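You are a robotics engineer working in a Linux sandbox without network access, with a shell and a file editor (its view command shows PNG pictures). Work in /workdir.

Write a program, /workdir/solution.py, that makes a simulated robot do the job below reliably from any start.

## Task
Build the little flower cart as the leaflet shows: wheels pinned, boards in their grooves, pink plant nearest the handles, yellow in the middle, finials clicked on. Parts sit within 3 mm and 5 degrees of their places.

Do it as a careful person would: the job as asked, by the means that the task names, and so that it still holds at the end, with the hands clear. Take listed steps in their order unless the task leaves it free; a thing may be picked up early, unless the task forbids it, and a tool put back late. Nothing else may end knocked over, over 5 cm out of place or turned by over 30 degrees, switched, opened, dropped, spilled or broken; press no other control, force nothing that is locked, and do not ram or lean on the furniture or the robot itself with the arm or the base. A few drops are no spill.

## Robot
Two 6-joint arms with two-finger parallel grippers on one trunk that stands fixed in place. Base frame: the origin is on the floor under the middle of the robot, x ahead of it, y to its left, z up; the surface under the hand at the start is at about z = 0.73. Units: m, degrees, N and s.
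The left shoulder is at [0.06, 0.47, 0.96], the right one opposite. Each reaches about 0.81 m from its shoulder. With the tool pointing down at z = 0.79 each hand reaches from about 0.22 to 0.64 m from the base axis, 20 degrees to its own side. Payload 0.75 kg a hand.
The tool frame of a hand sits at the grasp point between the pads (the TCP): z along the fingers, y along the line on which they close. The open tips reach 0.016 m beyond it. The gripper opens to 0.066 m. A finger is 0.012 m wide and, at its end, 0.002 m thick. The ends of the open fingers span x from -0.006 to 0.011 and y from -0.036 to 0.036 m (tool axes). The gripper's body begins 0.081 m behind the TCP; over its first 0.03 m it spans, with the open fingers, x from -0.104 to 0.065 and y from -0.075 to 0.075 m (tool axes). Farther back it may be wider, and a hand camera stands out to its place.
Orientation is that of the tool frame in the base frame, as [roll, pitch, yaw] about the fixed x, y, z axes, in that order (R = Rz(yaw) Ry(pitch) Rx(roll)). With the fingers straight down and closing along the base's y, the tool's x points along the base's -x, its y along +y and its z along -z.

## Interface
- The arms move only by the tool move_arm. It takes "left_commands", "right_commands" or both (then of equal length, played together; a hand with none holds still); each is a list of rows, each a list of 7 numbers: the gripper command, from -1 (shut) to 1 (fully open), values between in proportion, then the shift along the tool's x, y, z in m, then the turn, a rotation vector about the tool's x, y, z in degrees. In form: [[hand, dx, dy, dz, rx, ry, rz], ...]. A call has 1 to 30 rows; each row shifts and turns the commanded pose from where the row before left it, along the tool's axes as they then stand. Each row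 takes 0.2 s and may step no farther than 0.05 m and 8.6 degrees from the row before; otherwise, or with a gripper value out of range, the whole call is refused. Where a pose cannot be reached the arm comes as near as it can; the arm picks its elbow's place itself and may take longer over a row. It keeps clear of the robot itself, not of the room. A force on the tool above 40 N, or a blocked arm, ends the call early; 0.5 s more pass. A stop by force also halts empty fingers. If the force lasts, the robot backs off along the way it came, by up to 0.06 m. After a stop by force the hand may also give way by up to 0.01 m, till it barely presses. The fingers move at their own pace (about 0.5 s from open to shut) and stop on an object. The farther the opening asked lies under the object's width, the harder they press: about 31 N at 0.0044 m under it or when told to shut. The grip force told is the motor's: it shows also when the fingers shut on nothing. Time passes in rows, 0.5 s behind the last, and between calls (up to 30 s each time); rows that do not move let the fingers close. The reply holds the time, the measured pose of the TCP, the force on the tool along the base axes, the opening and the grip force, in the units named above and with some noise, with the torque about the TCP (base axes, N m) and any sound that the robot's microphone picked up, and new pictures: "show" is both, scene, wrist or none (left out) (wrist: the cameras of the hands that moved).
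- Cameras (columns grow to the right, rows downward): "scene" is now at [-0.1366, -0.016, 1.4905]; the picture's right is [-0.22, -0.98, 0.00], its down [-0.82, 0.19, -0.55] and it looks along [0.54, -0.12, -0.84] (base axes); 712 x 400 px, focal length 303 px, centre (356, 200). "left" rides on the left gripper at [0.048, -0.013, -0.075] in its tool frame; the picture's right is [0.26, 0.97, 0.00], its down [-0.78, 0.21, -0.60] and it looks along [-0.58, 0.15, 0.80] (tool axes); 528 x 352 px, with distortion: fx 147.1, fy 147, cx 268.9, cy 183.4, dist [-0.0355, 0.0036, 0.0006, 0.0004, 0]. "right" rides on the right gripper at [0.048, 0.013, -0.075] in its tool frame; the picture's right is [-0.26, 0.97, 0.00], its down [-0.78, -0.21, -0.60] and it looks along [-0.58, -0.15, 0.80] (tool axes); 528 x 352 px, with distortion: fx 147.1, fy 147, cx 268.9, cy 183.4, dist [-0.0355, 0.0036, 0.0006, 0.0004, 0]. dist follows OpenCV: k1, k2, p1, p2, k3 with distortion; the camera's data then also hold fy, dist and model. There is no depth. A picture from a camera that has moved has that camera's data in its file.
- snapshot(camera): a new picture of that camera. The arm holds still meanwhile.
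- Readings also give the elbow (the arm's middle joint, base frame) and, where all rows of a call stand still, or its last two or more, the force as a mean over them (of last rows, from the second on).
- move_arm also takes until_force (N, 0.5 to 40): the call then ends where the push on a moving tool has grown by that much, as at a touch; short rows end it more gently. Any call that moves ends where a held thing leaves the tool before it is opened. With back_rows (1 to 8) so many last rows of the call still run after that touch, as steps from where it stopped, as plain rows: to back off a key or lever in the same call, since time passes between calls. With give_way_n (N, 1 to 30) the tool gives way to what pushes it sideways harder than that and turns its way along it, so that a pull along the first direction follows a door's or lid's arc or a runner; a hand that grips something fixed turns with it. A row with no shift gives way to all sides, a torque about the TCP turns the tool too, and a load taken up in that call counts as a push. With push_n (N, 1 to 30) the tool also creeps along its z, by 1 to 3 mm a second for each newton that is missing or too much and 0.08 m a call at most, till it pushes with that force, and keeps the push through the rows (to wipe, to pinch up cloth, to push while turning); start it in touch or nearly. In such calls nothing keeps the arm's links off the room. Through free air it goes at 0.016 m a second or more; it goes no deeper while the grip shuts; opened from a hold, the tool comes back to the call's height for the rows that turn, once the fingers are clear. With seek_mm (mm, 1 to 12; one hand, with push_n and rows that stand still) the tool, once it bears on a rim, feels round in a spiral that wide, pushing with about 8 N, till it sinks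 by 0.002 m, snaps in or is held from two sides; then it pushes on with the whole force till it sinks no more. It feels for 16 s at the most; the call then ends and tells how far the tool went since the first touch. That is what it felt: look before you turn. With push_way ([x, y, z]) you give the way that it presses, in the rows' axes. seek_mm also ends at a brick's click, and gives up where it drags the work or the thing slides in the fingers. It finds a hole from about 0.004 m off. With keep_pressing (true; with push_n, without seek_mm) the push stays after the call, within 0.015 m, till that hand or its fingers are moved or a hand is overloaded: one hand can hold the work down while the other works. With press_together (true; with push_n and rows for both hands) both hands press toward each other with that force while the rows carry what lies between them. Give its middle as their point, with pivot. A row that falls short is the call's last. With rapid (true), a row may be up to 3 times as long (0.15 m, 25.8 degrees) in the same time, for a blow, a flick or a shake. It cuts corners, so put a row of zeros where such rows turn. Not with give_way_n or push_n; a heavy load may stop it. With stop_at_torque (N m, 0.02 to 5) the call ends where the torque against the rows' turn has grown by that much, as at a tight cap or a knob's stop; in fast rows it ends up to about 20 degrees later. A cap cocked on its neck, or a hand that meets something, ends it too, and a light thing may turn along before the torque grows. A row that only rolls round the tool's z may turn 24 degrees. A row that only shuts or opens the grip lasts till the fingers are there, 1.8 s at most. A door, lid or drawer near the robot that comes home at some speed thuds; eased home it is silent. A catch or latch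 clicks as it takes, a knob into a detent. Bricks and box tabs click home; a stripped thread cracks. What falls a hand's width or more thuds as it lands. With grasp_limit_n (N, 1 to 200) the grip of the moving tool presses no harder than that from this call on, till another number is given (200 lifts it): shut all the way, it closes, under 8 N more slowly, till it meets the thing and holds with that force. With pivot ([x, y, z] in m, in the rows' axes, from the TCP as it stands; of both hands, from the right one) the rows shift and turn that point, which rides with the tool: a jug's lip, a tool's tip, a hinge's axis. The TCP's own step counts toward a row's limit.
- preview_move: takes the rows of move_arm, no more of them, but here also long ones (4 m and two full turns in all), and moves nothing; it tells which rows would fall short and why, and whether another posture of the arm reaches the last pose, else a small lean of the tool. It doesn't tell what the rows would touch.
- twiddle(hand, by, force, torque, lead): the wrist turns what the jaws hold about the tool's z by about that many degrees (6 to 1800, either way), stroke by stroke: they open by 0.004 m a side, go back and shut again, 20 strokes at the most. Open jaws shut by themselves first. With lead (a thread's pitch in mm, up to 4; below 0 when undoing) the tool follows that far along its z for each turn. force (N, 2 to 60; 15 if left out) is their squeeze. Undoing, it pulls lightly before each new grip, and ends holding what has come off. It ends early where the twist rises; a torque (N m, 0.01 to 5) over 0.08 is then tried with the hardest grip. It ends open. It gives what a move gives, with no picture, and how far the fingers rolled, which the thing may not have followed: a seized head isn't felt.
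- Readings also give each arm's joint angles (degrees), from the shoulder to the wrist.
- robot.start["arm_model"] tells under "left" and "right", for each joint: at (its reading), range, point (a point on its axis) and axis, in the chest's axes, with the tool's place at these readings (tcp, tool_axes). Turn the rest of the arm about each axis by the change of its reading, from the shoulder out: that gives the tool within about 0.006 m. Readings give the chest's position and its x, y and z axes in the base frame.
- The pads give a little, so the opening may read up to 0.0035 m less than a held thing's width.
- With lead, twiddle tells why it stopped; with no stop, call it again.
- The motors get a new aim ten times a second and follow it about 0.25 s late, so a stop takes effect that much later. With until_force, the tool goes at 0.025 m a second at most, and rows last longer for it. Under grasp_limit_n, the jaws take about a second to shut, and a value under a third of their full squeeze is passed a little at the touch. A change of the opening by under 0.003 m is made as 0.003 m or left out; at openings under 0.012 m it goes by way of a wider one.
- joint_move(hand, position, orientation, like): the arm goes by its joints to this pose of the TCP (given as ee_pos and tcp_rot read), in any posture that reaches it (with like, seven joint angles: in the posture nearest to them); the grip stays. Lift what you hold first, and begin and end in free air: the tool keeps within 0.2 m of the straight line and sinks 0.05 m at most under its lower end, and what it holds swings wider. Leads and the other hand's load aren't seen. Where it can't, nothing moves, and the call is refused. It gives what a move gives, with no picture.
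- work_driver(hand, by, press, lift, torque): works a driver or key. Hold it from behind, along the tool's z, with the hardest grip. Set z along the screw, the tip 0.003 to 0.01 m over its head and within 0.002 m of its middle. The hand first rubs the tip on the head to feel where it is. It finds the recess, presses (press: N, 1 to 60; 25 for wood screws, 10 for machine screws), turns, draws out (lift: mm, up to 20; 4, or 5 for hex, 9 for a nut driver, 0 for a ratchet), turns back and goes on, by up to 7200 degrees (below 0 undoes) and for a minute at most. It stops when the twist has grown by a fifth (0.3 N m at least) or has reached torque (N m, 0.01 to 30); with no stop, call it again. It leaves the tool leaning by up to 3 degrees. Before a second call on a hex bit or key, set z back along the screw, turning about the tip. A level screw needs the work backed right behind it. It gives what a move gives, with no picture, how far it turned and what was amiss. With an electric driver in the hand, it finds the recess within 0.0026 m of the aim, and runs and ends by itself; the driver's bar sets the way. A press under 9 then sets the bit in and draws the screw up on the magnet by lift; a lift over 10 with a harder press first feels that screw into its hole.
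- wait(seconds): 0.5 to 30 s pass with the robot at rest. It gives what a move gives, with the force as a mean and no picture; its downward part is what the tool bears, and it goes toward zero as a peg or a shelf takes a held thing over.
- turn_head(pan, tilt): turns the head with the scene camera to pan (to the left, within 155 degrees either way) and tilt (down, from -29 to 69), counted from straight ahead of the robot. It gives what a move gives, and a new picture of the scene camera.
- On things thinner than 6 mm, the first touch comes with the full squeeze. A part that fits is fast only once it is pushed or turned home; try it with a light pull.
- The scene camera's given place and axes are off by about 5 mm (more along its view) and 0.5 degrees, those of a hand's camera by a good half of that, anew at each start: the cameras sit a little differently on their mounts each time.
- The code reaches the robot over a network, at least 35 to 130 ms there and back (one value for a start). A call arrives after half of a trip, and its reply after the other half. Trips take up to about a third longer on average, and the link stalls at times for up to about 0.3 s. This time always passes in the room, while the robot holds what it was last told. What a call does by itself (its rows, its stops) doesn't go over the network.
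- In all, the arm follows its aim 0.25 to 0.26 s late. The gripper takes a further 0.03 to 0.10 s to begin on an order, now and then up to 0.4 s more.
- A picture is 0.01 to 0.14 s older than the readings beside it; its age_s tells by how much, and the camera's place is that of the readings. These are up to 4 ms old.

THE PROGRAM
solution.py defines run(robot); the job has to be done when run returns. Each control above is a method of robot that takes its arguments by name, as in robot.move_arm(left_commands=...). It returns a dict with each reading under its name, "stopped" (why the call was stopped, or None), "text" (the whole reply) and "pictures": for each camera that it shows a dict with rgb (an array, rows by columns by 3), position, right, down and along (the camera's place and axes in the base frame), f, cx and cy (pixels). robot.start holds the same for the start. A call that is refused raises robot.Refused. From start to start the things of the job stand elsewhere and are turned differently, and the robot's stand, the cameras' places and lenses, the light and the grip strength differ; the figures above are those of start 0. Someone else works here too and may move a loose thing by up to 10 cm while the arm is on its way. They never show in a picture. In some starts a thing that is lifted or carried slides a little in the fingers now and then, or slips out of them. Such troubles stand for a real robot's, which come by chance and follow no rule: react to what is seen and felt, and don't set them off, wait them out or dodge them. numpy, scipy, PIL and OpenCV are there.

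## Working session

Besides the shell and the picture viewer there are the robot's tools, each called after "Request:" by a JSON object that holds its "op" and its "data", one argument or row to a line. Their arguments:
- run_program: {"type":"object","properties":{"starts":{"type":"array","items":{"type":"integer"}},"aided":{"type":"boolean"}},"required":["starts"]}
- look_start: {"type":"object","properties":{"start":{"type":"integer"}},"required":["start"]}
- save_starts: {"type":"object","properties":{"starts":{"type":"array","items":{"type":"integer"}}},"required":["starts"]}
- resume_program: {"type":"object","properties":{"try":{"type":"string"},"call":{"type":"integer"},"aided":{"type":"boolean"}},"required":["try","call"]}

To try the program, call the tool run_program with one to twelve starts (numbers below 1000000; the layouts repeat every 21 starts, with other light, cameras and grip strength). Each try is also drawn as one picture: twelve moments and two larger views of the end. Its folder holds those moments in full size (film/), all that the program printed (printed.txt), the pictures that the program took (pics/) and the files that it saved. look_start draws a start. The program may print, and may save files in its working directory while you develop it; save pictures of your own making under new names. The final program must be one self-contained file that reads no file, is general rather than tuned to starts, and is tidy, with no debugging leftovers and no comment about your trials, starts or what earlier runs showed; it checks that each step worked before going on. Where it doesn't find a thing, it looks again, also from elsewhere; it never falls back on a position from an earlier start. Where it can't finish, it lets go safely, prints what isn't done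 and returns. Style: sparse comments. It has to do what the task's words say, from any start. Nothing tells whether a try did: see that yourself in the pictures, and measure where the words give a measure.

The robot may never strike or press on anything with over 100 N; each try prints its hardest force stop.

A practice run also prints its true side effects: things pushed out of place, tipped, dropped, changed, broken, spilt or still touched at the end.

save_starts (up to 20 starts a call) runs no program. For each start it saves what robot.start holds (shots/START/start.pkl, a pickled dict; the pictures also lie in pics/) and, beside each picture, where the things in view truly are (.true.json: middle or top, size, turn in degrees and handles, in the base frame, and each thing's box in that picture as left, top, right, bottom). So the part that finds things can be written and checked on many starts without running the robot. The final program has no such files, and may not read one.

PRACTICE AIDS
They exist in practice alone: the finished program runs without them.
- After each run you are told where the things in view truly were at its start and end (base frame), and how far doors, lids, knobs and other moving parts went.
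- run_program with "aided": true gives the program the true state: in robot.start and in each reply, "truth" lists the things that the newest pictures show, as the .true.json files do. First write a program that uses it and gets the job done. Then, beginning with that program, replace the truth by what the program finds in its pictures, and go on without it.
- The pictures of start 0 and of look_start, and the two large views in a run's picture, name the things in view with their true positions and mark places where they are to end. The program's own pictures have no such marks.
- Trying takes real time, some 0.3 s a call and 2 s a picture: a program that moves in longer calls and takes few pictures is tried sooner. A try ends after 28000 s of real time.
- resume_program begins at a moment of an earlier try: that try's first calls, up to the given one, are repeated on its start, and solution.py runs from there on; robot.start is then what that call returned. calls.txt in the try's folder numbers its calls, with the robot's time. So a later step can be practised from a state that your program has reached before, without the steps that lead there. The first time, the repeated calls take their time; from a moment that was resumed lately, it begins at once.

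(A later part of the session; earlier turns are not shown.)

```bash
cd /workdir && ls dev && wc -l dev/[0-9]*.py && cat dev/70_job.py
```

```text
10_math.py
20_solid.py
25_edges.py
30_shapes.py
40_world.py
45_search.py
50_arm.py
55_plan.py
60_eyes.py
65_fit.py
70_job.py
ba.py
ba0.pkl
ba1.pkl
ba2.pkl
base0.py
base1.py
build.py
cams0.pkl
dryall.py
dryho.py
ed.py
h_drop.py
ident.py
kin.py
lay.py
lg.sh
lib.py
mcrack.py
mont.py
off.py
old_edges.py
old_solid.py
ov.py
p0.py
pinfind.py
pinset.py
pintest.py
plot.py
shapes0.py
sm.py
small.py
st.sh
stat.pkl
t1.py
t10.py
t2.py
t3.py
t4.py
t5.py
t6.py
t7.py
t8.py
t9.py
w.py
why.py
wrap.py
zoom.py
   109 dev/10_math.py
   279 dev/20_solid.py
   199 dev/25_edges.py
    83 dev/30_shapes.py
   109 dev/40_world.py
   227 dev/45_search.py
   279 dev/50_arm.py
   336 dev/55_plan.py
   355 dev/60_eyes.py
   157 dev/65_fit.py
   450 dev/70_job.py
  2583 total


# ---------------------------------------------------------------- the job

HANDED = ('wheel', 'side board', 'tail board', 'pole')  # these are passed from hand to hand if they lie the wrong way


class Job(Eyes):
    def __init__(self, robot):
        super().__init__(robot)
        self.station, self.checked, self.tugged = None, False, np.zeros(3)

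    def source(self, part):
        if part.held():
            return InHand(part.parent)
        out = EZ * 0.02
        if part.parent in self.racks:
            out[2] += part.parent.shape.high[2] + TABLE - put(part.pose(), part.shape.hull)[:, 2].min()
        elif part.parent:
            slot = min((s for s in self.slots if s.name == part.name), key=lambda s: np.linalg.norm(self.slot_site(part, s).T - part.pose(), axis=0)[3])
            out = self.slot_site(part, slot).out
        return Site(part, part.pose(), out, True)

    def zone(self, T):
        """The room that the cart and the work on it take up."""
        return Shape([box(UNKNOWN, (-168, 128), (-62, 62), (0, 100)), box(UNKNOWN, (-10, 90), (-130, 130), (0, 100))]), T

    def spots(self, part, keep_free, count):
        """Bare places on the table that are easy to reach, with their costs."""
        points = np.c_[lattice(np.arange(24, 58, 2), np.arange(-40, 50, 2)) / 100, np.full(17 * 45, TABLE + 0.01)]
        bodies = Room(self.arms[0], [part], keep_free, True).bodies
        room = np.min([shape.distance(put(inv(T), points)) for shape, T in bodies], 0) - part.shape.radius
        cost = np.min([(np.linalg.norm(points[:, :2] - best, axis=1) / 0.12) ** 2 for best in ((0.33, 0.25), (0.33, -0.25), (0.22, 0))], 0)
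        cost += (np.minimum(room - 0.04, 0) / 0.02) ** 2
        cost[room < 0.005] = np.inf
        spots = []
        while len(spots) < count and cost.min() < np.inf:
            spots.append((cost.min(), points[cost.argmin()] * (1, 1, 0)))
            cost[np.linalg.norm(points - points[cost.argmin()], axis=1) < 0.07] = np.inf
        return spots

    def resting_sites(self, part, keep_free, count):
        return [(cost + rest.cost, Site(part, T, EZ * 0.025), Site(part, T, EZ * 0.02, True))
                for cost, spot in self.spots(part, keep_free, count) for rest in part.kind.rests if rest.cost < 40
                for T in pose(spot) @ rest.poses(part.shape, 20)]

    def slot_site(self, part, slot):
        cart = self.cart.pose()
        return Site(part, cart @ slot.T, cart[:3, :3] @ slot.out * (slot.depth + slot.clear), slot=slot)

    def grip(self, move):
        """Closes the fingers on a part; returns the pose of the tool that was aimed at."""
        arm, part, grasp = move.arm, move.part, move.grasp
        base = part.parent if isinstance(part.parent, Part) else part

        def aim(back):
            return part.pose() @ move.turns[0] @ grasp.T @ pose((0, 0, -back))

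        if not part.held():
            self.park(self.other(arm))
        arm.jaws(grasp.opening)
        self.go(arm, arm.reach(aim(grasp.back)))
        for back in (grasp.back - 0.02, 0):
            base.loosen(ON_TABLE / 8)
            sight = self.look(arm, part)
            if sight.presence(part) < (-0.1 if any(t.rides_on(base) for t in sight.found) else 0.4):
                part.inspected = base.inspected = False
                raise Trouble(f'the {part.name} is not where it was')
            arm.glide(aim(back))
        arm.grasp = grasp
        arm.jaws(grasp.width - 0.002 if part in self.racks else 0)
        if not -0.0045 < arm.gap - grasp.width < 0.003 + abs(grasp.skew) * 0.0003:
            self.let_go(arm)
            part.inspected = False
            raise Trouble(f'missed the {part.name}')
        return aim(0)

    def take(self, move):
        arm, part, holder, aim = move.arm, move.part, move.part.parent, self.grip(move)
        d = offset(pose(PAD), inv(arm.pose()) @ aim @ pose(PAD)) * (1, 0, 1, 0, 1, 0)
        part.set(arm, nudged(pose(PAD), d) @ pose(-PAD) @ inv(move.grasp.held), sigmas((1, 0.3, 0.8), (1.5, 3, 1.5)), PAD)
        arm.load, part.dropped = part, False
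        arm.servo.weigh(0.2 + 10 * part.shape.radius)
        for slot in self.slots:
            slot.part = None if slot.part is part else slot.part
        if holder in self.arms:
            self.let_go(holder)
            self.park(holder)
        elif holder:
            holder.loosen(ON_TABLE / 5)
        arm.glide(shifted(arm.pose(), move.source.out), 0.008, holder is None)

    def let_go(self, arm):
        arm.load = None
        arm.servo.weigh(0.02)
        arm.jaws(arm.grasp.opening)
        arm.glide(arm.pose() @ pose((0, 0, -arm.grasp.back)))

    def set_down(self, arm, goal):
        part = arm.load
        self.look(arm, part)
        for height in (*np.arange(0.022, 0.009, -0.003)[:5 * part.dropped], 0.007, 0.004, 0.0015, -0.001):
            tool = shifted(goal, EZ * height) @ inv(part.T)
            arm.glide(tool, 0.008, height > 0.005 and not part.dropped)
            if arm.miss(tool, PAD)[2] < -0.002:
                break
        part.set(None, shifted(goal, (part.pose() - goal)[:3, 3] * (1, 1, 0)), ON_TABLE / 3)
        self.let_go(arm)
        self.look(arm, part)
        if part.dropped:
            part.lose()

    def carry(self, move):
        if move.arm.load is None:
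            self.take(move)
        goal = move.target.T @ move.turns[1]
        self.go(move.arm, move.arm.reach(shifted(goal, move.target.out) @ inv(move.part.T)))
        return goal

    def best(self, routes):
        moves = cheapest(self.arms, routes)
        if moves is None:
            raise Trouble(f'no hand can get at the {routes[0][1][0][0].part.name}' if routes else 'the table is full')
        return moves[0]

    def set_aside(self, part, keep_free):
        self.inspect(part)
        source = self.source(part)
        move = self.best([(cost, [(source, site)]) for cost, site, _ in self.resting_sites(part, keep_free, 10)])
        self.set_down(move.arm, self.carry(move))

    def cart_ways(self, station):
        """Ways for the chassis to the station, turning either way round, early, late or all along."""
        T = self.cart.pose()
        d, turning = offset(T, station)[:3], wrap(heading(station[:3, 0]) - heading(T[:3, 0]))
        for by, early in itertools.product((turning, turning - 360 * np.sign(turning)), (1, 0.3, 3)):
            if abs(by) < 215:
                steps = np.linspace(0, 1, 3 + int(abs(by) / 7 + np.linalg.norm(d) * 40))
                yield abs(by) * DEG + (early != 1) / 4, [pose(T[:3, 3] + d * k ** early, rz(by * k) @ T[:3, :3]) for k in steps]

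    def large(self, besides):
        things = [t for t in self.world.solids() if t.shape.radius > 0.09 and t.parent is None and t is not besides]
        return [(t.shape, t.pose()) for t in things] + [(shape, pose()) for shape in self.world.strangers]

    def in_the_way(self, keep_free):
        return [part for part in self.loose()
                if part.found() and part.shape.radius < 0.09 and gaps(keep_free, part.middle()[None], part.shape.radius)[0] < 0.005]

    def choose_station(self):
        """The way, past the racks and the canopy, to where both hands can work on the cart."""
        fixed = self.large(self.cart)
        outline, zone, best = skin(CHASSIS, 0.03, 0)[:, :3], skin(self.zone(None)[0], 0.03, 0)[:, :3], (np.inf, None)
        for x, y, yaw in itertools.product((0.35, 0.365, 0.38), (0, -0.01, 0.01, -0.02, 0.02, -0.04), (-90, -80, -100, -70, -110)):
            T = pose((x, y, TABLE), rz(yaw))
            for cost, way in self.cart_ways(T):
                cost += ((x - 0.35) / 0.02) ** 2 + (y / 0.025) ** 2 + ((yaw + 90) / 12) ** 2
                if cost < best[0]:
                    points = np.concatenate([put(U, outline) for U in way[1:]] + [put(T, zone)])
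                    cost += (max(0.012 - gaps(fixed, points, 0).min(), 0) / 0.004) ** 2
                    best = min(best, (cost, way), key=lambda option: option[0])
        return best[1]

    def bring_cart(self):
        """Sets aside what stands in the way and shifts the chassis, just above the table, to where it is built."""
        self.overview()
        self.inspect(self.cart)
        way = self.choose_station()
        keep_free = [(CHASSIS, T) for T in way] + [self.zone(way[-1])]
        for part in self.in_the_way(keep_free):
            self.set_aside(part, keep_free)
        turning = sum(abs(offset(A, B)[5]) for A, B in zip(way, way[1:]))
        for leg in np.array_split(np.array(way[1:]), 1 + int(turning / DEG / 105)):
            lift = EZ * 0.005
            move = self.best([(0, [(Site(self.cart, self.cart.pose(), lift, True), Site(self.cart, leg[-1], lift))])])
            self.take(move)
            for T in leg:
                move.arm.glide(shifted(T, lift) @ inv(self.cart.T), 0.02)
            self.set_down(move.arm, leg[-1])
        self.station = way[-1]

    def routes(self, parts, slot):
        """The ways to the slot: straight there, or with a new hold after a stop on the table or in the other pin hole."""
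        routes, holes = [], [s for s in self.slots if s is not slot and s.name == slot.name == 'linch pin' and not s.filled()]
        for part in parts:
            source, target = self.source(part), self.slot_site(part, slot)
            routes.append((0, [(source, target)]))
            if part.name not in HANDED and part is not self.canopy:
                stops = self.resting_sites(part, [self.zone(self.cart.pose())], 8)
                routes += [(4 + cost, [(source, down), (up, target)]) for cost, down, up in stops]
                for hole in (self.slot_site(part, s) for s in holes):
                    routes.append((8, [(source, hole), (hole, target)]))
                    routes += [(12 + cost, [(source, down), (up, hole), (hole, target)]) for cost, down, up in stops]
        return routes

    def hand_over(self, part, slot):
        """Picks up a part that lies the wrong way and holds it out to the other hand; returns that hand's move."""
        if not part.held():
            source = self.source(part)
            self.take(self.best([(0, [(source, source)])]))
        giver, target, routes = part.parent, self.slot_site(part, slot), []
        for bearing, tilt, roll in itertools.product((60, 90, 120), (35, 50, 65), range(0, 360, 30)):
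            tool = pose((0.38, 0, 1.02), rz(-bearing * np.sign(giver.shoulder[1])) @ ry(180 - tilt) @ rz(roll))
            if giver.strain(tool) < 10:
                routes.append((giver.strain(tool), [(Site(part, tool @ part.T, EZ * 0.005, True, giver=giver), target)]))
        move = self.best(routes)
        self.park(move.arm)
        self.go(giver, giver.reach(move.source.T @ inv(part.T)))
        part.unsettle()
        self.look(giver, part)
        return move

    def drag(self, part, goal):
        """The ways to drag a large thing: held itself, or towed by a pole that stands in it if it will follow in line."""
        by, handles = offset(part.T, goal)[:3], [(0, part)]
        for pole in self.parts:
            if pole.parent is part and pole.name == 'pole':
                line = unit(offset(part.T, pole.pose())[:3])
                handles += [(6, pole)] * bool(by @ line > 0 and np.linalg.norm(cross(by, line)) < 0.018)
        return [(cost, [(Site(handle, handle.pose(), DRAGGED, True), Site(handle, shifted(handle.pose(), by), DRAGGED, True))])
                for cost, handle in handles]

    def crowding(self, part, goal, sparing):
        """The room that a large thing sweeps on its way to a goal, and the small things in it."""
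        swept = [(part.shape, T) for T in np.linspace(part.T, goal, 4)[1:]]
        return swept, [other for other in self.in_the_way(swept) if other is not sparing]

    def tug(self, part, goal, sparing=None):
        """Drags a large thing over the table."""
        swept, others = self.crowding(part, goal, sparing)
        for other in others:
            self.set_aside(other, swept + [self.zone(self.cart.pose())])
        by, move = offset(part.pose(), goal)[:3], self.best(self.drag(part, goal))
        self.grip(move)
        before = part.T
        move.arm.glide(shifted(move.arm.pose(), by + DRAGGED), 0.008, False)
        part.set(None, shifted(before, by), ON_TABLE / 2)
        self.let_go(move.arm)
        self.look(move.arm, part)
        if part in self.racks:
            self.tugged = self.tugged + offset(before, part.T)[:3]

    def tugs(self, part, sparing):
        """The places that a large thing can be dragged to, with their costs."""
        around = self.large(part) + [self.zone(self.cart.pose())] * (part is not self.cart)
        around += [(sparing.shape, sparing.pose())] * (sparing.parent is None)
        outline = skin(part.shape, 0.01, 0)[:, :3]
        least = min(gaps(around, put(part.T, outline), 0).min(), 0.004)
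        for R in ROUND[::3]:
            for length in (0.025, 0.05, 0.075, 0.1):
                goal = shifted(part.T, R[:, 0] * length)
                if gaps(around, put(goal, outline), 0).min() < least:
                    break
                yield 0.5 + 4 * (part is self.cart) + length / 0.04 + 1.5 * len(self.crowding(part, goal, sparing)[1]), goal

    def access(self, part, other=None, T=None):
        """How hard a part is to get at, or would be with another thing at T."""
        other = other or self.head
        kept, other.T = other.T, T
        source = self.source(part)
        moves = cheapest(self.arms, [(0, [(source, source)])], 10 + 2 * part.kind.costs.max())
        other.T = kept
        return moves[0].cost if moves else 99

    def clear_way(self, part):
        """Helps the hands get at a part: sets aside a small thing, or drags a large one. Returns whether it did."""
        options, rack = [(self.access(part) - 4.5, None)], self.racks[0]
        if options[0][0] < 1:
            return False
        keep_free = [self.zone(self.cart.pose()), (Shape([Ball(UNKNOWN, (0, 0, 0), 120)]), pose(part.middle()))]
        on_top = part.parent is None and put(part.T, part.shape.hull)[:, 2].min() > TABLE + 0.012
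        for other in self.parts + [rack]:
            if other is part or not other.found() or np.linalg.norm(other.middle() - part.middle()) > other.shape.radius + 0.12:
                continue
            if other.shape.radius < 0.06 and other.parent in (None, rack):
                options.append((self.access(part, other), functools.partial(self.set_aside, other, keep_free)))
            elif other in (rack, self.canopy, self.cart) and other.parent is None and not on_top:
                for cost, goal in sorted(self.tugs(other, part), key=lambda tug: tug[0]):
                    bound = min(option[0] for option in options)
                    if cost < bound and (cost := cost + self.access(part, other, goal)) < bound and cheapest(self.arms, self.drag(other, goal)):
                        options.append((cost, functools.partial(self.tug, other, goal, part)))
        action = min(options, key=lambda option: option[0])[1]
        if action:
            action()
            part.inspected &= not part.dropped
        return bool(action)

    def put_rack_back(self):
        self.inspect(self.racks[0])
        self.tug(self.racks[0], shifted(self.racks[0].T, -self.tugged))
        self.checked = False

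    def fill(self, slot):
        self.glance()
        self.inspect(self.cart)
        slot.part = None
        for _ in range(8):
            fixed = [s.part for s in self.slots if s.filled() and (s is not self.slots[3] or slot is not self.slots[2])]
            parts = [p for p in self.parts if p.name == slot.name and p not in fixed]
            parts = [p for p in parts if p.held()] or [p for p in parts if p.rides_on(self.cart)] or parts
            for part in parts:
                self.inspect(part)
            part = parts[0]
            if not part.held():
                part = min(parts, key=self.access)
                if self.clear_way(part):
                    continue
            moves = cheapest(self.arms, self.routes(parts, slot))
            if not moves and part.name not in HANDED:
                self.set_aside(part, [self.zone(self.cart.pose())])
                continue
            move = moves[0] if moves else self.hand_over(part, slot)
            goal = self.carry(move)
            if move.target.slot:
                return Fitting(self, move.arm, move.target.slot, move.turns[1]).run()
            self.set_down(move.arm, goal)
        raise Trouble(f'no good hold on the {slot.name}')

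    def straddle(self, arm, finial):
        """Sets the slightly parted fingertips on a finial, with the bulk of the hand turned away from the other one."""
        def tool(R, height):
            return pose(finial.pose()[:3, 3] + EZ * (0.0095 + height), R) @ pose(-PAD)

        outward = unit(finial.pose()[:2, 3] - self.canopy.pose()[:2, 3])
        R = min((R @ ry(180) for R in ROUND), key=lambda R: arm.strain(tool(R, 0.03)) + 3 * max(R[:2, 0] @ outward, 0))
        arm.jaws(0.013)
        self.go(arm, arm.reach(tool(R, 0.03)))
        for height in (0.01, 0.002):
            self.cart.loosen(ON_TABLE / 10)
            sight = self.look(arm, finial)
            if self.canopy not in sight.found or finial not in sight.found and sight.presence(finial) < 0:
                raise Trouble('a finial is not where it was')
            arm.glide(tool(R, height))
        return arm.reach(tool(R, 0))

    def click_finials(self):
        """Presses the finials till they snap. The rear one is held down meanwhile, or the cart would tip."""
        slots = self.slots[-2:]
        arms = sorted(self.arms, key=lambda arm: np.linalg.norm(slots[0].part.middle() - arm.shoulder))
        postures = [self.straddle(arm, slot.part) for arm, slot in zip(arms, slots)]
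        for arm, posture, slot in zip(arms, postures, slots):
            snaps = self.world.snaps
            for newtons in range(3, 30, 3):
                if slot is slots[1] and 0.7 * newtons > holding:
                    holding += 3
                    arms[0].press(postures[0], holding)
                arm.press(posture, newtons)
                arm.call('wait', seconds=0.5)
                slot.fast |= self.world.snaps > snaps
                if slot.fast:
                    break
            if slot is slots[0]:
                holding = newtons
        for arm, posture in zip(arms[::-1], postures[::-1]):
            with contextlib.suppress(Halted):
                arm.press(posture, 0)
            with contextlib.suppress(Halted):
                arm.jaws(0.03)
            arm.glide(shifted(arm.tool(posture), EZ * 0.03), free=False)
        if not all(slot.fast for slot in slots):
            raise Trouble('a finial has not clicked')

    def check(self):
        """Looks at the finished cart from both sides; a part that is plainly missing is fitted anew.

        The plants are in the shade by now, and were seen in place before.
        """
        evidence = np.zeros(len(self.slots))
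        for side in self.cart.pose()[:3, 1] * [[1], [-1]]:
            sight = self.peer(put(self.cart.pose(), (0.02, 0, 0.08)), near=0.2, side=1.2 * side)
            if not sight or not any(part.rides_on(self.cart) for part in sight.found):
                self.cart.inspected = False
                raise Trouble('the cart is not where it was')
            evidence += [sight.presence(slot.part) for slot in self.slots]
        for slot in itertools.compress(self.slots, evidence < -0.2):
            if 'plant' not in slot.name and not self.sits(slot.part, slot.part.parent, slot.part.T, -0.3):
                raise Trouble(f'a {slot.name} has come off')
        self.park_both()
        self.checked = True

    def astray(self):
        """Whether the cart has to be brought to its station, and can still be held by its tray."""
        if self.station is None or not self.cart.found():
            return True
        off = offset(self.station, self.cart.pose())
        return (np.linalg.norm(off[:2]) > 0.03 or abs(off[5]) > 15 * DEG) and not self.slots[7].filled()

    def undone(self):
        """What is left to do, in order, as (words, action)."""
        if not self.surveyed:
            yield 'finding the parts', self.survey
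        if self.astray():
            yield 'bringing the chassis within reach', self.bring_cart
        for slot in self.slots:
            if not slot.filled():
                yield f'fitting a {slot.name}', functools.partial(self.fill, slot)
        if not all(slot.fast for slot in self.slots[-2:]):
            yield 'clicking the finials on', self.click_finials
        if np.linalg.norm(self.tugged) > 0.03:
            yield 'putting the wheel rack back', self.put_rack_back
        if not self.checked:
            yield 'the last check', self.check

    def recover(self):
        """Takes the hands away from the work and finds out how things stand."""
        for arm in self.arms:
            arm.call('wait', seconds=1)
            with contextlib.suppress(Trouble):
                if arm.load:
                    arm.check_hold()
            if arm.pose()[2, 3] < TABLE + 0.27 and Room(arm).clearance([arm.posture()], arm.beads()) < 0.004:
                with contextlib.suppress(Trouble):
                    arm.glide(shifted(arm.pose(), EZ * 0.03) if arm.load else arm.pose() @ pose((0, 0, -0.03)), free=False)
        for arm in self.arms:
            if arm.load and arm.load.dropped:
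                self.park(self.other(arm))
                self.set_aside(arm.load, [self.zone(self.cart.pose())])
        self.overview()

    def build(self):
        failures, told, troubled = collections.Counter(), set(), False
        while max(failures.values(), default=0) < 12:
            words, action = next(self.undone(), ('', None))
            if action is None:
                return
            try:
                (self.recover if troubled and self.surveyed else action)()
                troubled = False
            except (Trouble, ArithmeticError, ValueError) as trouble:
                if str(trouble) not in told:
                    print(f'Trouble with {words}: {trouble}')
                told.add(str(trouble))
                failures[words], troubled = failures[words] + (4 if isinstance(trouble, Missing) else 1), True

    def give_up(self):
        """Sets down what the hands hold and takes them away."""
        for arm in self.arms:
            with contextlib.suppress(Trouble):
                if arm.load:
                    self.set_aside(arm.load, [])
            with contextlib.suppress(Trouble):
                self.park(arm)


def run(robot):
    job = Job(robot)
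    job.build()
    left = [words for words, _ in job.undone()]
    if left:
        job.give_up()
    print('Not done: ' + ', '.join(left) if left else 'The flower cart is built.')
```

```bash
cd /workdir && cat dev/40_world.py dev/50_arm.py dev/30_shapes.py
```

```text
# ---------------------------------------------------------------- what is known of the places (a Kalman filter)

def sigmas(mm, deg):
    """Six standard deviations from one or three for the shift and one or three for the turn."""
    return np.r_[np.broadcast_to(mm, 3) * MM, np.broadcast_to(deg, 3) * DEG]


def carried(A, B):
    """How a nudge of pose A shows in a pose B that rides on it."""
    M = np.eye(6)
    M[:3, 3:] = -skew(B[:3, 3] - A[:3, 3])
    return M


def both(R):
    return np.kron(np.eye(2), R[:3, :3])


class World:
    SIZE = 6 * 40

    def __init__(self):
        self.P, self.used, self.things, self.arms = np.zeros((self.SIZE, self.SIZE)), 0, [], []
        self.strangers, self.snaps, self.berth = [], 0, 0.015

    def allot(self, sigma):
        k = slice(self.used, self.used + 6)
        self.used += 6
        self.reset(k, np.diag(sigma ** 2))
        return k

    def reset(self, k, spread):
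        self.P[k], self.P[:, k] = 0, 0
        self.P[k, k] = spread

    def correct(self, J, noise, y, after):
        """Takes in that J @ state, blurred by noise, turned out as y with covariance `after`."""
        S = J @ self.P @ J.T + noise + 1e-12 * np.eye(len(y))
        K = np.linalg.solve(S, J @ self.P).T
        self.P -= K @ (S - after) @ K.T
        self.P = (self.P + self.P.T) / 2
        for node in self.arms + self.things:
            node.amend(K @ y)

    def solids(self):
        return [t for t in self.things if t.shape and t.found()]

    def bodies(self, without=()):
        return [(t.shape, t.pose()) for t in self.solids() if t not in without] + self.links()

    def links(self, without=None):
        return [body for arm in self.arms if arm is not without for body in arm.links(arm.posture())]


class Thing:
    """Something whose pose T on its parent (or in the room) is estimated; T is None while it is not found."""

    def __init__(self, world, name, shape=None, parent=None, T=None, sigma=np.zeros(6)):
        self.world, self.name, self.shape, self.parent, self.T = world, name, shape, parent, T
        self.k, self.gain = world.allot(sigma), 1.0
        world.things.append(self)

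    def pose(self):
        return self.parent.pose() @ self.T if self.parent else self.T

    def found(self):
        return self.T is not None and (not isinstance(self.parent, Thing) or self.parent.found())

    def jacobian(self):
        J, A = np.zeros((6, World.SIZE)), np.eye(4)
        if self.parent:
            A = self.parent.pose()
            J = carried(A, A @ self.T) @ self.parent.jacobian()
        J[:, self.k] += both(A)
        return J

    def amend(self, d):
        if self.T is not None:
            self.T = nudged(self.T, d[self.k])

    def set(self, parent, T, sigma, about=None):
        self.parent, self.T = parent, T
        self.world.reset(self.k, 0)
        self.loosen(sigma, about)

    def loosen(self, sigma, about=None):
        """Adds doubt, in the parent's axes; the turns are about its own origin or another point."""
        M = np.eye(6) if about is None else carried(pose(about), self.T)
        self.world.P[self.k, self.k] += M @ np.diag(sigma ** 2) @ M.T

    def pass_to(self, parent):
        """Changes the parent, keeping the pose and what is known about it."""
        T, J = self.pose(), self.jacobian()
        if parent:
            A = parent.pose()
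            T, J = inv(A) @ T, both(A).T @ (J - carried(A, T) @ parent.jacobian())
        F = np.eye(World.SIZE)
        F[self.k] = J
        self.parent, self.T, self.world.P = parent, T, F @ self.world.P @ F.T

    def rides_on(self, other):
        return self is other or self.parent is other or isinstance(self.parent, Thing) and self.parent.rides_on(other)

    def doubt(self, other):
        """Covariance of this pose as seen from another thing, in the room's axes."""
        J = self.jacobian() - carried(other.pose(), self.pose()) @ other.jacobian()
        return J @ self.world.P @ J.T


# ---------------------------------------------------------------- the arms

UPPER, FORE, HAND, KINK = np.hypot(0.3, 0.06), 0.3, 0.1997, np.arctan2(0.06, 0.3) / DEG
LOWEST, HIGHEST = np.array([[-150, -90, 27, -120, 14, -168], [150, 66.5, 165, 120, 118, 168]])
LEVER = np.array([9, 9, 6, 3.5, 3.5, 1.5]) * MM
SAG = np.array([0, 1.92, 1.5, 7.2, 4.4, 0])
PAD, WIDEST = np.array([3.4, 0, 16]) * MM, 0.066


class Trouble(Exception):
    """A step did not work out; it may be tried anew."""


class Missing(Trouble):
    """A search of the whole table has not turned up a part."""


class Halted(Trouble):
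    """The robot ended a move early."""


def chain(shoulder, q):
    """Each joint's axis and place, and the tool's pose."""
    A = rz(q[0])
    elbow = shoulder + A @ ry(q[1] + KINK)[:, 2] * UPPER
    B = A @ ry(q[1] + q[2] - 90)
    wrist = elbow + B[:, 0] * FORE
    C = B @ rx(q[3]) @ ry(q[4])
    axes = np.array([EZ, A[:, 1], A[:, 1], B[:, 0], C[:, 1], C[:, 0]])
    return axes, np.array([shoulder, shoulder, elbow, wrist, wrist, wrist]), pose(wrist + C[:, 0] * HAND, C @ rx(q[5]) @ ry(90))


def solve(shoulder, T):
    """The joint angles for poses of the tool, with the wrist bent downward; NaN where it is too far."""
    x, y, z, p = np.moveaxis(T[..., :3, :], -1, 0)
    w = p - z * HAND - shoulder
    d = np.linalg.norm(w, axis=-1)
    d = np.where((d > 0.1) & (d < UPPER + FORE), d, np.nan)
    lean = np.arccos(w[..., 2] / d) - np.arccos((UPPER ** 2 + d * d - FORE ** 2) / (2 * UPPER * d))
    bend = np.arccos((d * d - UPPER ** 2 - FORE ** 2) / (2 * UPPER * FORE))
    side = unit(cross(EZ, w))
    ahead = cross(side, EZ) * np.sin(lean + bend)[..., None] + EZ * np.cos(lean + bend)[..., None]
    zs, zu, za, ya, xa = ((a * b).sum(-1) for a, b in ((z, side), (z, cross(ahead, side)), (z, ahead), (y, ahead), (x, ahead)))
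    return np.stack([np.arctan2(w[..., 1], w[..., 0]), lean - KINK * DEG, bend + KINK * DEG,
                     np.arctan2(zs, -zu), np.arccos(np.clip(za, -1, 1)), np.arctan2(ya, -xa)], -1) / DEG


def told_pose(reply, side):
    return pose(reply[side + '_ee_pos'], Rotation.from_euler('xyz', reply[side + '_tcp_rot'], degrees=True).as_matrix())


class Servo:
    """How far the joints stay behind their orders, from weight and friction; refined with every free move."""

    def __init__(self):
        self.k, self.P = np.zeros(13), np.diag([0.05] * 12 + [0.02]) ** 2

    def weigh(self, sigma):
        self.k[12] = self.P[12] = self.P[:, 12] = 0
        self.P[12, 12] = sigma ** 2

    def terms(self, q, way):
        axes, places, T = chain(np.zeros(3), q)
        arm = -cross(axes, places[3] + 0.06 * T[:3, 2] - places)[:, 2]
        upper = 0.55 * np.hypot(*places[2, :2]) * np.sign(q[1] + KINK) * np.eye(6)[1]
        give = way * (0, 1.19, 0, 0, 0, 0) - SAG
        newton = -cross(axes, T[:3, 3] - places)[:, 2] * give / 13
        return give * (arm + upper) + way * (0.15, 0.13, 0.41, 0.14, 0.19, 0.2), np.c_[np.eye(6), np.diag(way), newton]

    def lag(self, q, way):
        usual, H = self.terms(q, way)
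        return usual + H @ self.k

    def learn(self, q, way, lag):
        axes, places, T = chain(np.zeros(3), q)
        scatter = np.linalg.solve(np.c_[cross(axes, T[:3, 3] - places), axes].T, np.diag(sigmas(0.35, 0.15))) / DEG
        H, surprise = self.terms(q, way)[1], lag - self.lag(q, way)
        self.P[:6, :6] += np.eye(6) * 0.006 ** 2
        S = H @ self.P @ H.T + scatter @ scatter.T + np.diag(np.where(abs(way) < 1, 1, 0.03) ** 2)
        K = np.linalg.solve(S, H @ self.P).T
        if surprise @ np.linalg.solve(S, surprise) < 40:
            self.k, self.P = self.k + K @ surprise, self.P - K @ S @ K.T


class Arm:
    """An arm whose true posture is its reading plus estimated offsets."""

    DRIFT = sigmas(1.0, 0.3)

    def __init__(self, world, robot, side):
        self.world, self.robot, self.side = world, robot, side
        s = 1 if side == 'left' else -1
        self.signs = np.array([-s, 1, 1, -s, 1, -s])
        self.shoulder = np.array([0.06, s * 0.47, 0.96])
        self.offsets, self.drift = np.zeros(6), np.zeros(6)
        self.k_offsets, self.k_drift = world.allot(np.array([1.0, 1.0, 1.2, 3, 3, 3]) * DEG), world.allot(self.DRIFT)
        axes = [[s * 0.2566, -0.7755, -0.5769], [0.9665, s * 0.2049, s * 0.1544], [0, -0.5972, 0.8021]]
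        self.mount = pose((0.048, -s * 0.013, -0.075), Rotation.from_matrix(axes).as_matrix())
        self.camera = Thing(world, side, None, self, self.mount, sigmas(2.5, 0.4))
        self.palm = Thing(world, 'palm', PALM, self, pose())
        self.fingers = [Thing(world, 'finger', shape, self, pose()) for shape in FINGERS]
        self.load = self.grasp = self.q = self.command = None
        self.grip, self.view = 1.0, View(robot.start['pictures'][side])
        self.servo, self.way = Servo(), np.zeros(6)
        self.read(robot.start)
        world.arms.append(self)

    def read(self, reply):
        self.reply, self.gap = reply, reply[self.side + '_finger_gap']
        for s, finger in zip((-1, 1), self.fingers):
            finger.T = pose((0, s * self.gap / 2, 0))
        self.stands_at(told_pose(reply, self.side), np.delete(reply[self.side + '_joint angles'], 2) * self.signs)

    def stands_at(self, T, roughly=None):
        q = solve(self.shoulder, T)
        if roughly is not None and not abs(q - roughly).max() < 5:
            q = roughly
        kept = 1 if self.q is None else np.exp(-np.linalg.norm((q - self.q) * LEVER) / 0.4)
        P, k = self.world.P, self.k_drift
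        P[k] *= kept
        P[:, k] *= kept
        P[k, k] += np.diag(self.DRIFT ** 2) * (1 - kept ** 2)
        self.q, self.drift, self.known = q, self.drift * kept, None

    def amend(self, d):
        self.offsets = self.offsets + d[self.k_offsets] / DEG
        self.drift, self.known = self.drift + d[self.k_drift], None

    def unsettle(self):
        for k, sigma in ((self.k_offsets, np.array([0.3, 0.3, 0.3, 1, 1, 1]) * DEG), (self.k_drift, self.DRIFT * 1.5)):
            self.world.P[k, k] += np.diag(sigma ** 2)
        self.camera.loosen(sigmas(0.5, 0.1))

    def posture(self):
        return self.q + self.offsets

    def tool(self, posture):
        return nudged(chain(self.shoulder, posture)[2], self.drift)

    def pose(self):
        if self.known is None:
            self.known = self.tool(self.posture())
        return self.known

    def jacobian(self):
        axes, places, T = chain(self.shoulder, self.posture())
        J = np.zeros((6, World.SIZE))
        J[:, self.k_offsets] = np.c_[cross(axes, T[:3, 3] - places), axes].T
        J[:, self.k_drift] = np.eye(6)
        return J

    def postures(self, tools):
        """The postures for true poses of the tool."""
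        T = tools.copy()
        T[..., :3, :3], T[..., :3, 3] = turn(-self.drift[3:]) @ T[..., :3, :3], T[..., :3, 3] - self.drift[:3]
        return solve(self.shoulder, T)

    def reach(self, T):
        q = self.postures(T)
        return q if ((q > LOWEST - 5) & (q < HIGHEST + 3)).all() else None

    def strain(self, tools):
        """How awkward poses of the tool are; infinite if out of reach."""
        q = self.postures(tools)
        over = np.maximum(LOWEST + (10, 10, 16, 50, 22, 25) - q, q - HIGHEST + (10, 10, 10, 50, 15, 25))
        cost = np.maximum(0, over) ** 2 @ (0.01, 0.01, 0.004, 0.0004, 0.003, 0.002) + (q[..., 5] / 200) ** 2
        return np.where(((q > LOWEST) & (q < HIGHEST)).all(-1), cost + 3 * (1 + tools[..., 2, 2]), np.inf)

    def links(self, posture):
        _, places, _ = chain(self.shoulder, posture)
        return [(LINK, pose(a, frame(b - a))) for a, b in (places[1:3], places[2:4])]

    def bodies(self, T):
        """The hand and the links with the tool at T."""
        posture = self.reach(T)
        return [(t.shape, T @ t.T) for t in (self.palm, *self.fingers)] + ([] if posture is None else self.links(posture))

    def beads(self):
        return hand_beads(self.gap, self.load and (self.load.shape, self.load.T))

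    def call(self, control, **arguments):
        try:
            reply = getattr(self.robot, control)(**arguments)
        except self.robot.Refused as refusal:
            self.world.berth = min(self.world.berth + 0.005, 0.04)
            raise Trouble(f'{self.side} arm: {refusal}')
        for arm in self.world.arms:
            arm.read(reply)
        self.world.snaps += 'snap' in reply['text'].partition('heard:')[2].partition('\n')[0]
        if reply['stopped']:
            self.command = None
            raise Halted(f'{self.side} arm: {reply["stopped"]}')
        return reply

    def rows(self, rows):
        return self.call('move_arm', **{self.side + '_commands': rows})

    def order(self, command):
        T = chain(self.shoulder, command)[2]
        self.call('joint_move', hand=self.side, position=T[:3, 3].tolist(), like=np.insert(command * self.signs, 2, 0).tolist(),
                  orientation=Rotation.from_matrix(T[:3, :3]).as_euler('xyz', degrees=True).tolist())
        self.command = command

    def relax(self):
        """Orders the arm to where it is, so that it neither presses nor creeps."""
        self.way = np.zeros(6)
        self.order(self.q + self.servo.lag(self.q, self.way))

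    def step(self, posture, free=True):
        """A short move to a true posture. Friction is taken up first in the joints that turn back."""
        target = posture - self.offsets
        way = np.clip((target - self.q) * LEVER / 0.0003, -1, 1)
        if (abs(way - self.way) * (0, 1, 0.5, 0, 0, 0)).max() > 0.8:
            self.order(self.q + self.servo.lag(self.q, way * (0, 0.75, 0.5, 0, 0, 0)))
        self.way = way
        self.order(target + self.servo.lag(target, way))
        if free:
            self.servo.learn(target, way, self.command - self.q)

    def follow(self, postures):
        """A long move through true postures, one a row."""
        if self.command is None:
            self.command = self.q
            self.relax()
        targets, rows = np.array(postures) - self.offsets, []
        ways = np.clip(np.diff([self.q, *targets], axis=0) * LEVER / 0.0003, -1, 1)
        A = chain(self.shoulder, self.command)[2]
        for target, way in zip([self.q, *targets[:-1]], [ways[0], *ways[:-1]]):
            d = offset(A, chain(self.shoulder, target + self.servo.lag(target, way))[2])
            n = int(max(np.linalg.norm(d[:3]) / 0.048, np.linalg.norm(d[3:]) / DEG / 8.3)) + 1
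            steps = [inv(nudged(A, d * i / n)) @ nudged(A, d * (i + 1) / n) for i in range(n)]
            rows += [[self.grip, *step[:3, 3].tolist(), *(rotvec(step) / DEG).tolist()] for step in steps]
            A, self.way = nudged(A, d), way
        for i in range(0, len(rows), 30):
            self.rows(rows[i:i + 30])
        self.step(postures[-1])

    def glide(self, T, stride=0.012, free=True):
        """Goes straight to a true pose of the tool, in steps."""
        A = self.pose()
        d = offset(A, T)
        n = int(max(np.linalg.norm(d[:3]), 0.15 * np.linalg.norm(d[3:])) / stride) + 1
        postures = [self.reach(nudged(A, d * (i + 1) / n)) for i in range(n)]
        if any(q is None for q in postures):
            raise Trouble(f'the {self.side} arm cannot reach so far')
        for q in postures:
            self.step(q, free)

    def press(self, posture, newtons):
        """Bears straight down on what the fingers touch in this posture."""
        axes, places, T = chain(self.shoulder, posture)
        target, give = posture - self.offsets, -cross(axes, T[:3, 3] - places)[:, 2] * SAG / 13 * newtons
        self.way = np.clip(give * LEVER / 0.0003, -1, 1)
        self.order(target + self.servo.lag(target, self.way) + give)

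    def miss(self, T, points):
        """How far points on the tool are from where they would be at the pose T."""
        return put(T, points) - put(self.pose(), points)

    def check_hold(self):
        part = self.load
        if self.gap < 0.0015:
            self.load, part.dropped = None, True
            part.lose()
            self.servo.weigh(0.02)
            raise Trouble(f'the {part.name} slipped out')
        if self.gap < self.grasp.width - np.clip(self.grasp.width / 2, 0.005, 0.008):
            part.dropped = True
            raise Trouble(f'the {part.name} has slid in the fingers')

    def jaws(self, gap):
        self.grip = float(np.clip(2 * gap / WIDEST - 1, -1, 1))
        self.rows([[self.grip, 0, 0, 0, 0, 0, 0]])

    def open_wide(self):
        if self.grip < 1 and not self.load:
            self.jaws(WIDEST)


# ---------------------------------------------------------------- the kit and the robot as solids

def chassis():
    """Origin on the table under the deck's middle; the handles point along -x."""
    seats = [Cone(WOOD, (x, 0, 56), (x, 0, 64), 18.1) for x in (-53, 0, 53)]
    pin_holes = [Cone(DARK, (40, y, 30), (40, y, 48), 2.5, edges=False) for y in (-80.8, 80.8)]
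    solids = [box(WHITE, (-119, 119), (-50, 50), (48, 56)), box(WOOD, (-81, 81), (-32, 32), (56, 64), cuts=seats),
              box(WHITE, (87, 93), (-38.5, 38.5), (56, 94)), box(WHITE, (31, 49), (-49.8, 49.8), (30, 48)),
              Cone(WOOD, (40, -89, 39), (40, 89, 39), 6, cuts=pin_holes)]
    marks, a = [], np.arange(12) * np.pi / 6
    for s in (-1, 1):
        solids += [box(WHITE, (s * 100, s * 118), (-11, 11), (56, 80), cuts=[
                       Cone(DARK, (s * 109, 0, 56), (s * 109, 0, 78.7), 5.4),
                       Cone(WHITE, (s * 109, 0, 78.7), (s * 109, 0, 80), 5.4, 6.7, edges=False)]),
                   Cone(WOOD, (-119, s * 38, 52), (-160, s * 38, 58.5), 4),
                   box(WHITE, (-106, -94), (s * 30, s * 42), (0, 48)),
                   box(WHITE, (34, 46), (s * 28, s * 34), (0, 30), edges=False),
                   Cone(WOOD, (40, s * 89, 39), (40, s * 92, 39), 6, 3.8)]
        marks.append(np.c_[40 + 2.5 * np.cos(a), s * 80.8 + 2.5 * np.sin(a), 39 + np.sqrt(36 - (2.5 * np.cos(a)) ** 2)])
        for t in (-1, 1):
            solids.append(box(WHITE, (s * 82, s * 98), (t * 34, t * 50), (56, 90), cuts=[
                box(DARK, (s * 82, s * 86.6), (t * 38.6, t * 45.4), (56, 90)),
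                box(DARK, (s * 86.6, s * 93.4), (t * 34, t * 38.6), (56, 90))]))
    return Shape(solids, marks)


def wheel():
    bore = [Cone(DARK, (0, 0, -11), (0, 0, 11), 6.4, edges=False)]
    bore += [Cone(DARK, (0, 0, s * 9.6), (0, 0, s * 11), 6.4, 7.8, edges=False) for s in (-1, 1)]
    rim = Cone(RED, (0, 0, -4), (0, 0, 4), 36.6, cuts=[Cone(RED, (0, 0, -4), (0, 0, 4), 29)])
    return Shape([rim] + lathe(RED, [(-11, 10), (0, 12.6), (11, 10)], cuts=bore))


def board(half):
    return Shape([box(SAGE, (-half, half), (-3, 3), (-19, 19)),
                  box(WHITE, (7.5 - half, half - 7.5), (-3.1, 3.1), (-2.3, 2.3))])


def plant(colour):
    soil = [Cone(DARK, (0, 0, 40), (0, 0, 43.5), 20.5)]
    return Shape([*lathe(CLAY, [(0, 16.3), (32, 21.2)]), Cone(CLAY, (0, 0, 32), (0, 0, 43.5), 23, cuts=soil),
                  *lathe(DARK, [(40, 12), (55, 17)], edges=False),
                  *lathe(colour, [(55, 20.5), (63, 18.5), (71, 7)], edges=False)])


def canopy():
    solids = [box(WHITE, (-121, 121), (-9, 9), (33, 49),
                  cuts=[Cone(DARK, (x, 0, 33), (x, 0, 49), 3.6) for x in (-109, 109)])]
    for s, k in itertools.product((-1, 1), range(11)):
        colour, xs = (GREEN, WHITE)[k % 2], (22 * k - 121, 22 * k - 99)
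        slope = pose((0, 0, 41.3 * MM), rz(90 - 90 * s) @ rx(-25.5))
        solids += [box(colour, xs, (9, 61), (-2, 0), T=slope), box(colour, xs, (s * 53, s * 55), (0, 15), edges=False)]
    return Shape(solids)


def finger(s):
    """In the tool's axes, with the jaws shut."""
    sections = [(16, -1.65, 8.45, -0.1, 1.74), (-36, -20.7, 18.6, 5.24, 24.8), (-44, -23, 26, 6, 25.5),
                (-58, -25, 28, 7, 27), (-81, -23, 22, 8, 27)]
    sections = [(z, x0, x1, s * y0, s * y1) for z, x0, x1, y0, y1 in sections]
    return Shape([Block(BLACK, a, b, edges=a[0] > 0) for a, b in zip(sections, sections[1:])])


CHASSIS, WHEEL, CANOPY = chassis(), wheel(), canopy()
SIDE_BOARD, TAIL_BOARD = board(86), board(38)
PLANTS = {'pink': plant(PINK), 'yellow': plant(YELLOW), 'purple': plant(PURPLE)}
PIN = Shape([Cone(BRASS, (0, 0, -18.5), (0, 0, -15), 0.6, 2, edges=False), *lathe(BRASS, [(-15, 2), (0, 2), (0, 5.7), (14.8, 5.7), (16.5, 4.1)])])
POLE = Shape(lathe(WOOD, [(0, 5), (130, 5), (130, 3.2), (150.5, 3.2), (154, 1.6)]))
FINIAL = Shape([Ball(RED, (0, 0, 3), 9.2), Cone(RED, (0, 0, -12), (0, 0, -2), 6.8)])
BOARD_RACK = Shape([box(WOOD, (-97.5, 97.5), (-65, 65), (0, 18), cuts=[
    box(DARK, (-half, half), (y - 3.5, y + 3.5), (6, 18)) for y, half in ((-50, 87), (0, 87), (50, 39))])])
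WHEEL_RACK = Shape([box(WOOD, (-90, 90), (-50, 50), (0, 27), cuts=[hole for y in (-30, 30) for hole in (
    box(DARK, (-75, -15), (y - 4.5, y + 4.5), (6, 27)), Cone(DARK, (15, y, 6), (15, y, 27), 2.8), Cone(DARK, (65, y, 6), (65, y, 27), 5.6))])])
LEAFLET = Shape([box(WHITE, (0, 3), (-210, 210), (0, 297), T=pose(R=ry(26)))])
FINGERS = finger(-1), finger(1)
PALM_BOXES = [((-24, 28), (-75, 75), (-103, -81)), ((-104, -24), (-28, 28), (-138, -96)), ((28, 65), (-32, 32), (-110, -72))]
PALM = Shape([*(box(BLACK, *sides, edges=False) for sides in PALM_BOXES), box(BLACK, (15, 28), (-70, 70), (-81, -73), edges=False),
              Cone(BLACK, (0, 0, -103), (0, 0, -225), 42, edges=False)])
LINK = Shape([Cone(BLACK, (0, 0, -30), (0, 0, 330), 42, edges=False)])
BEYOND = Shape([box(UNKNOWN, (200, 900), (s * 520, s * 900), (730, 850)) for s in (-1, 1.25)])
PLINTH = Shape([box(BLACK, (-300, 183), (-650, 650), (0, 96), edges=False)])
```

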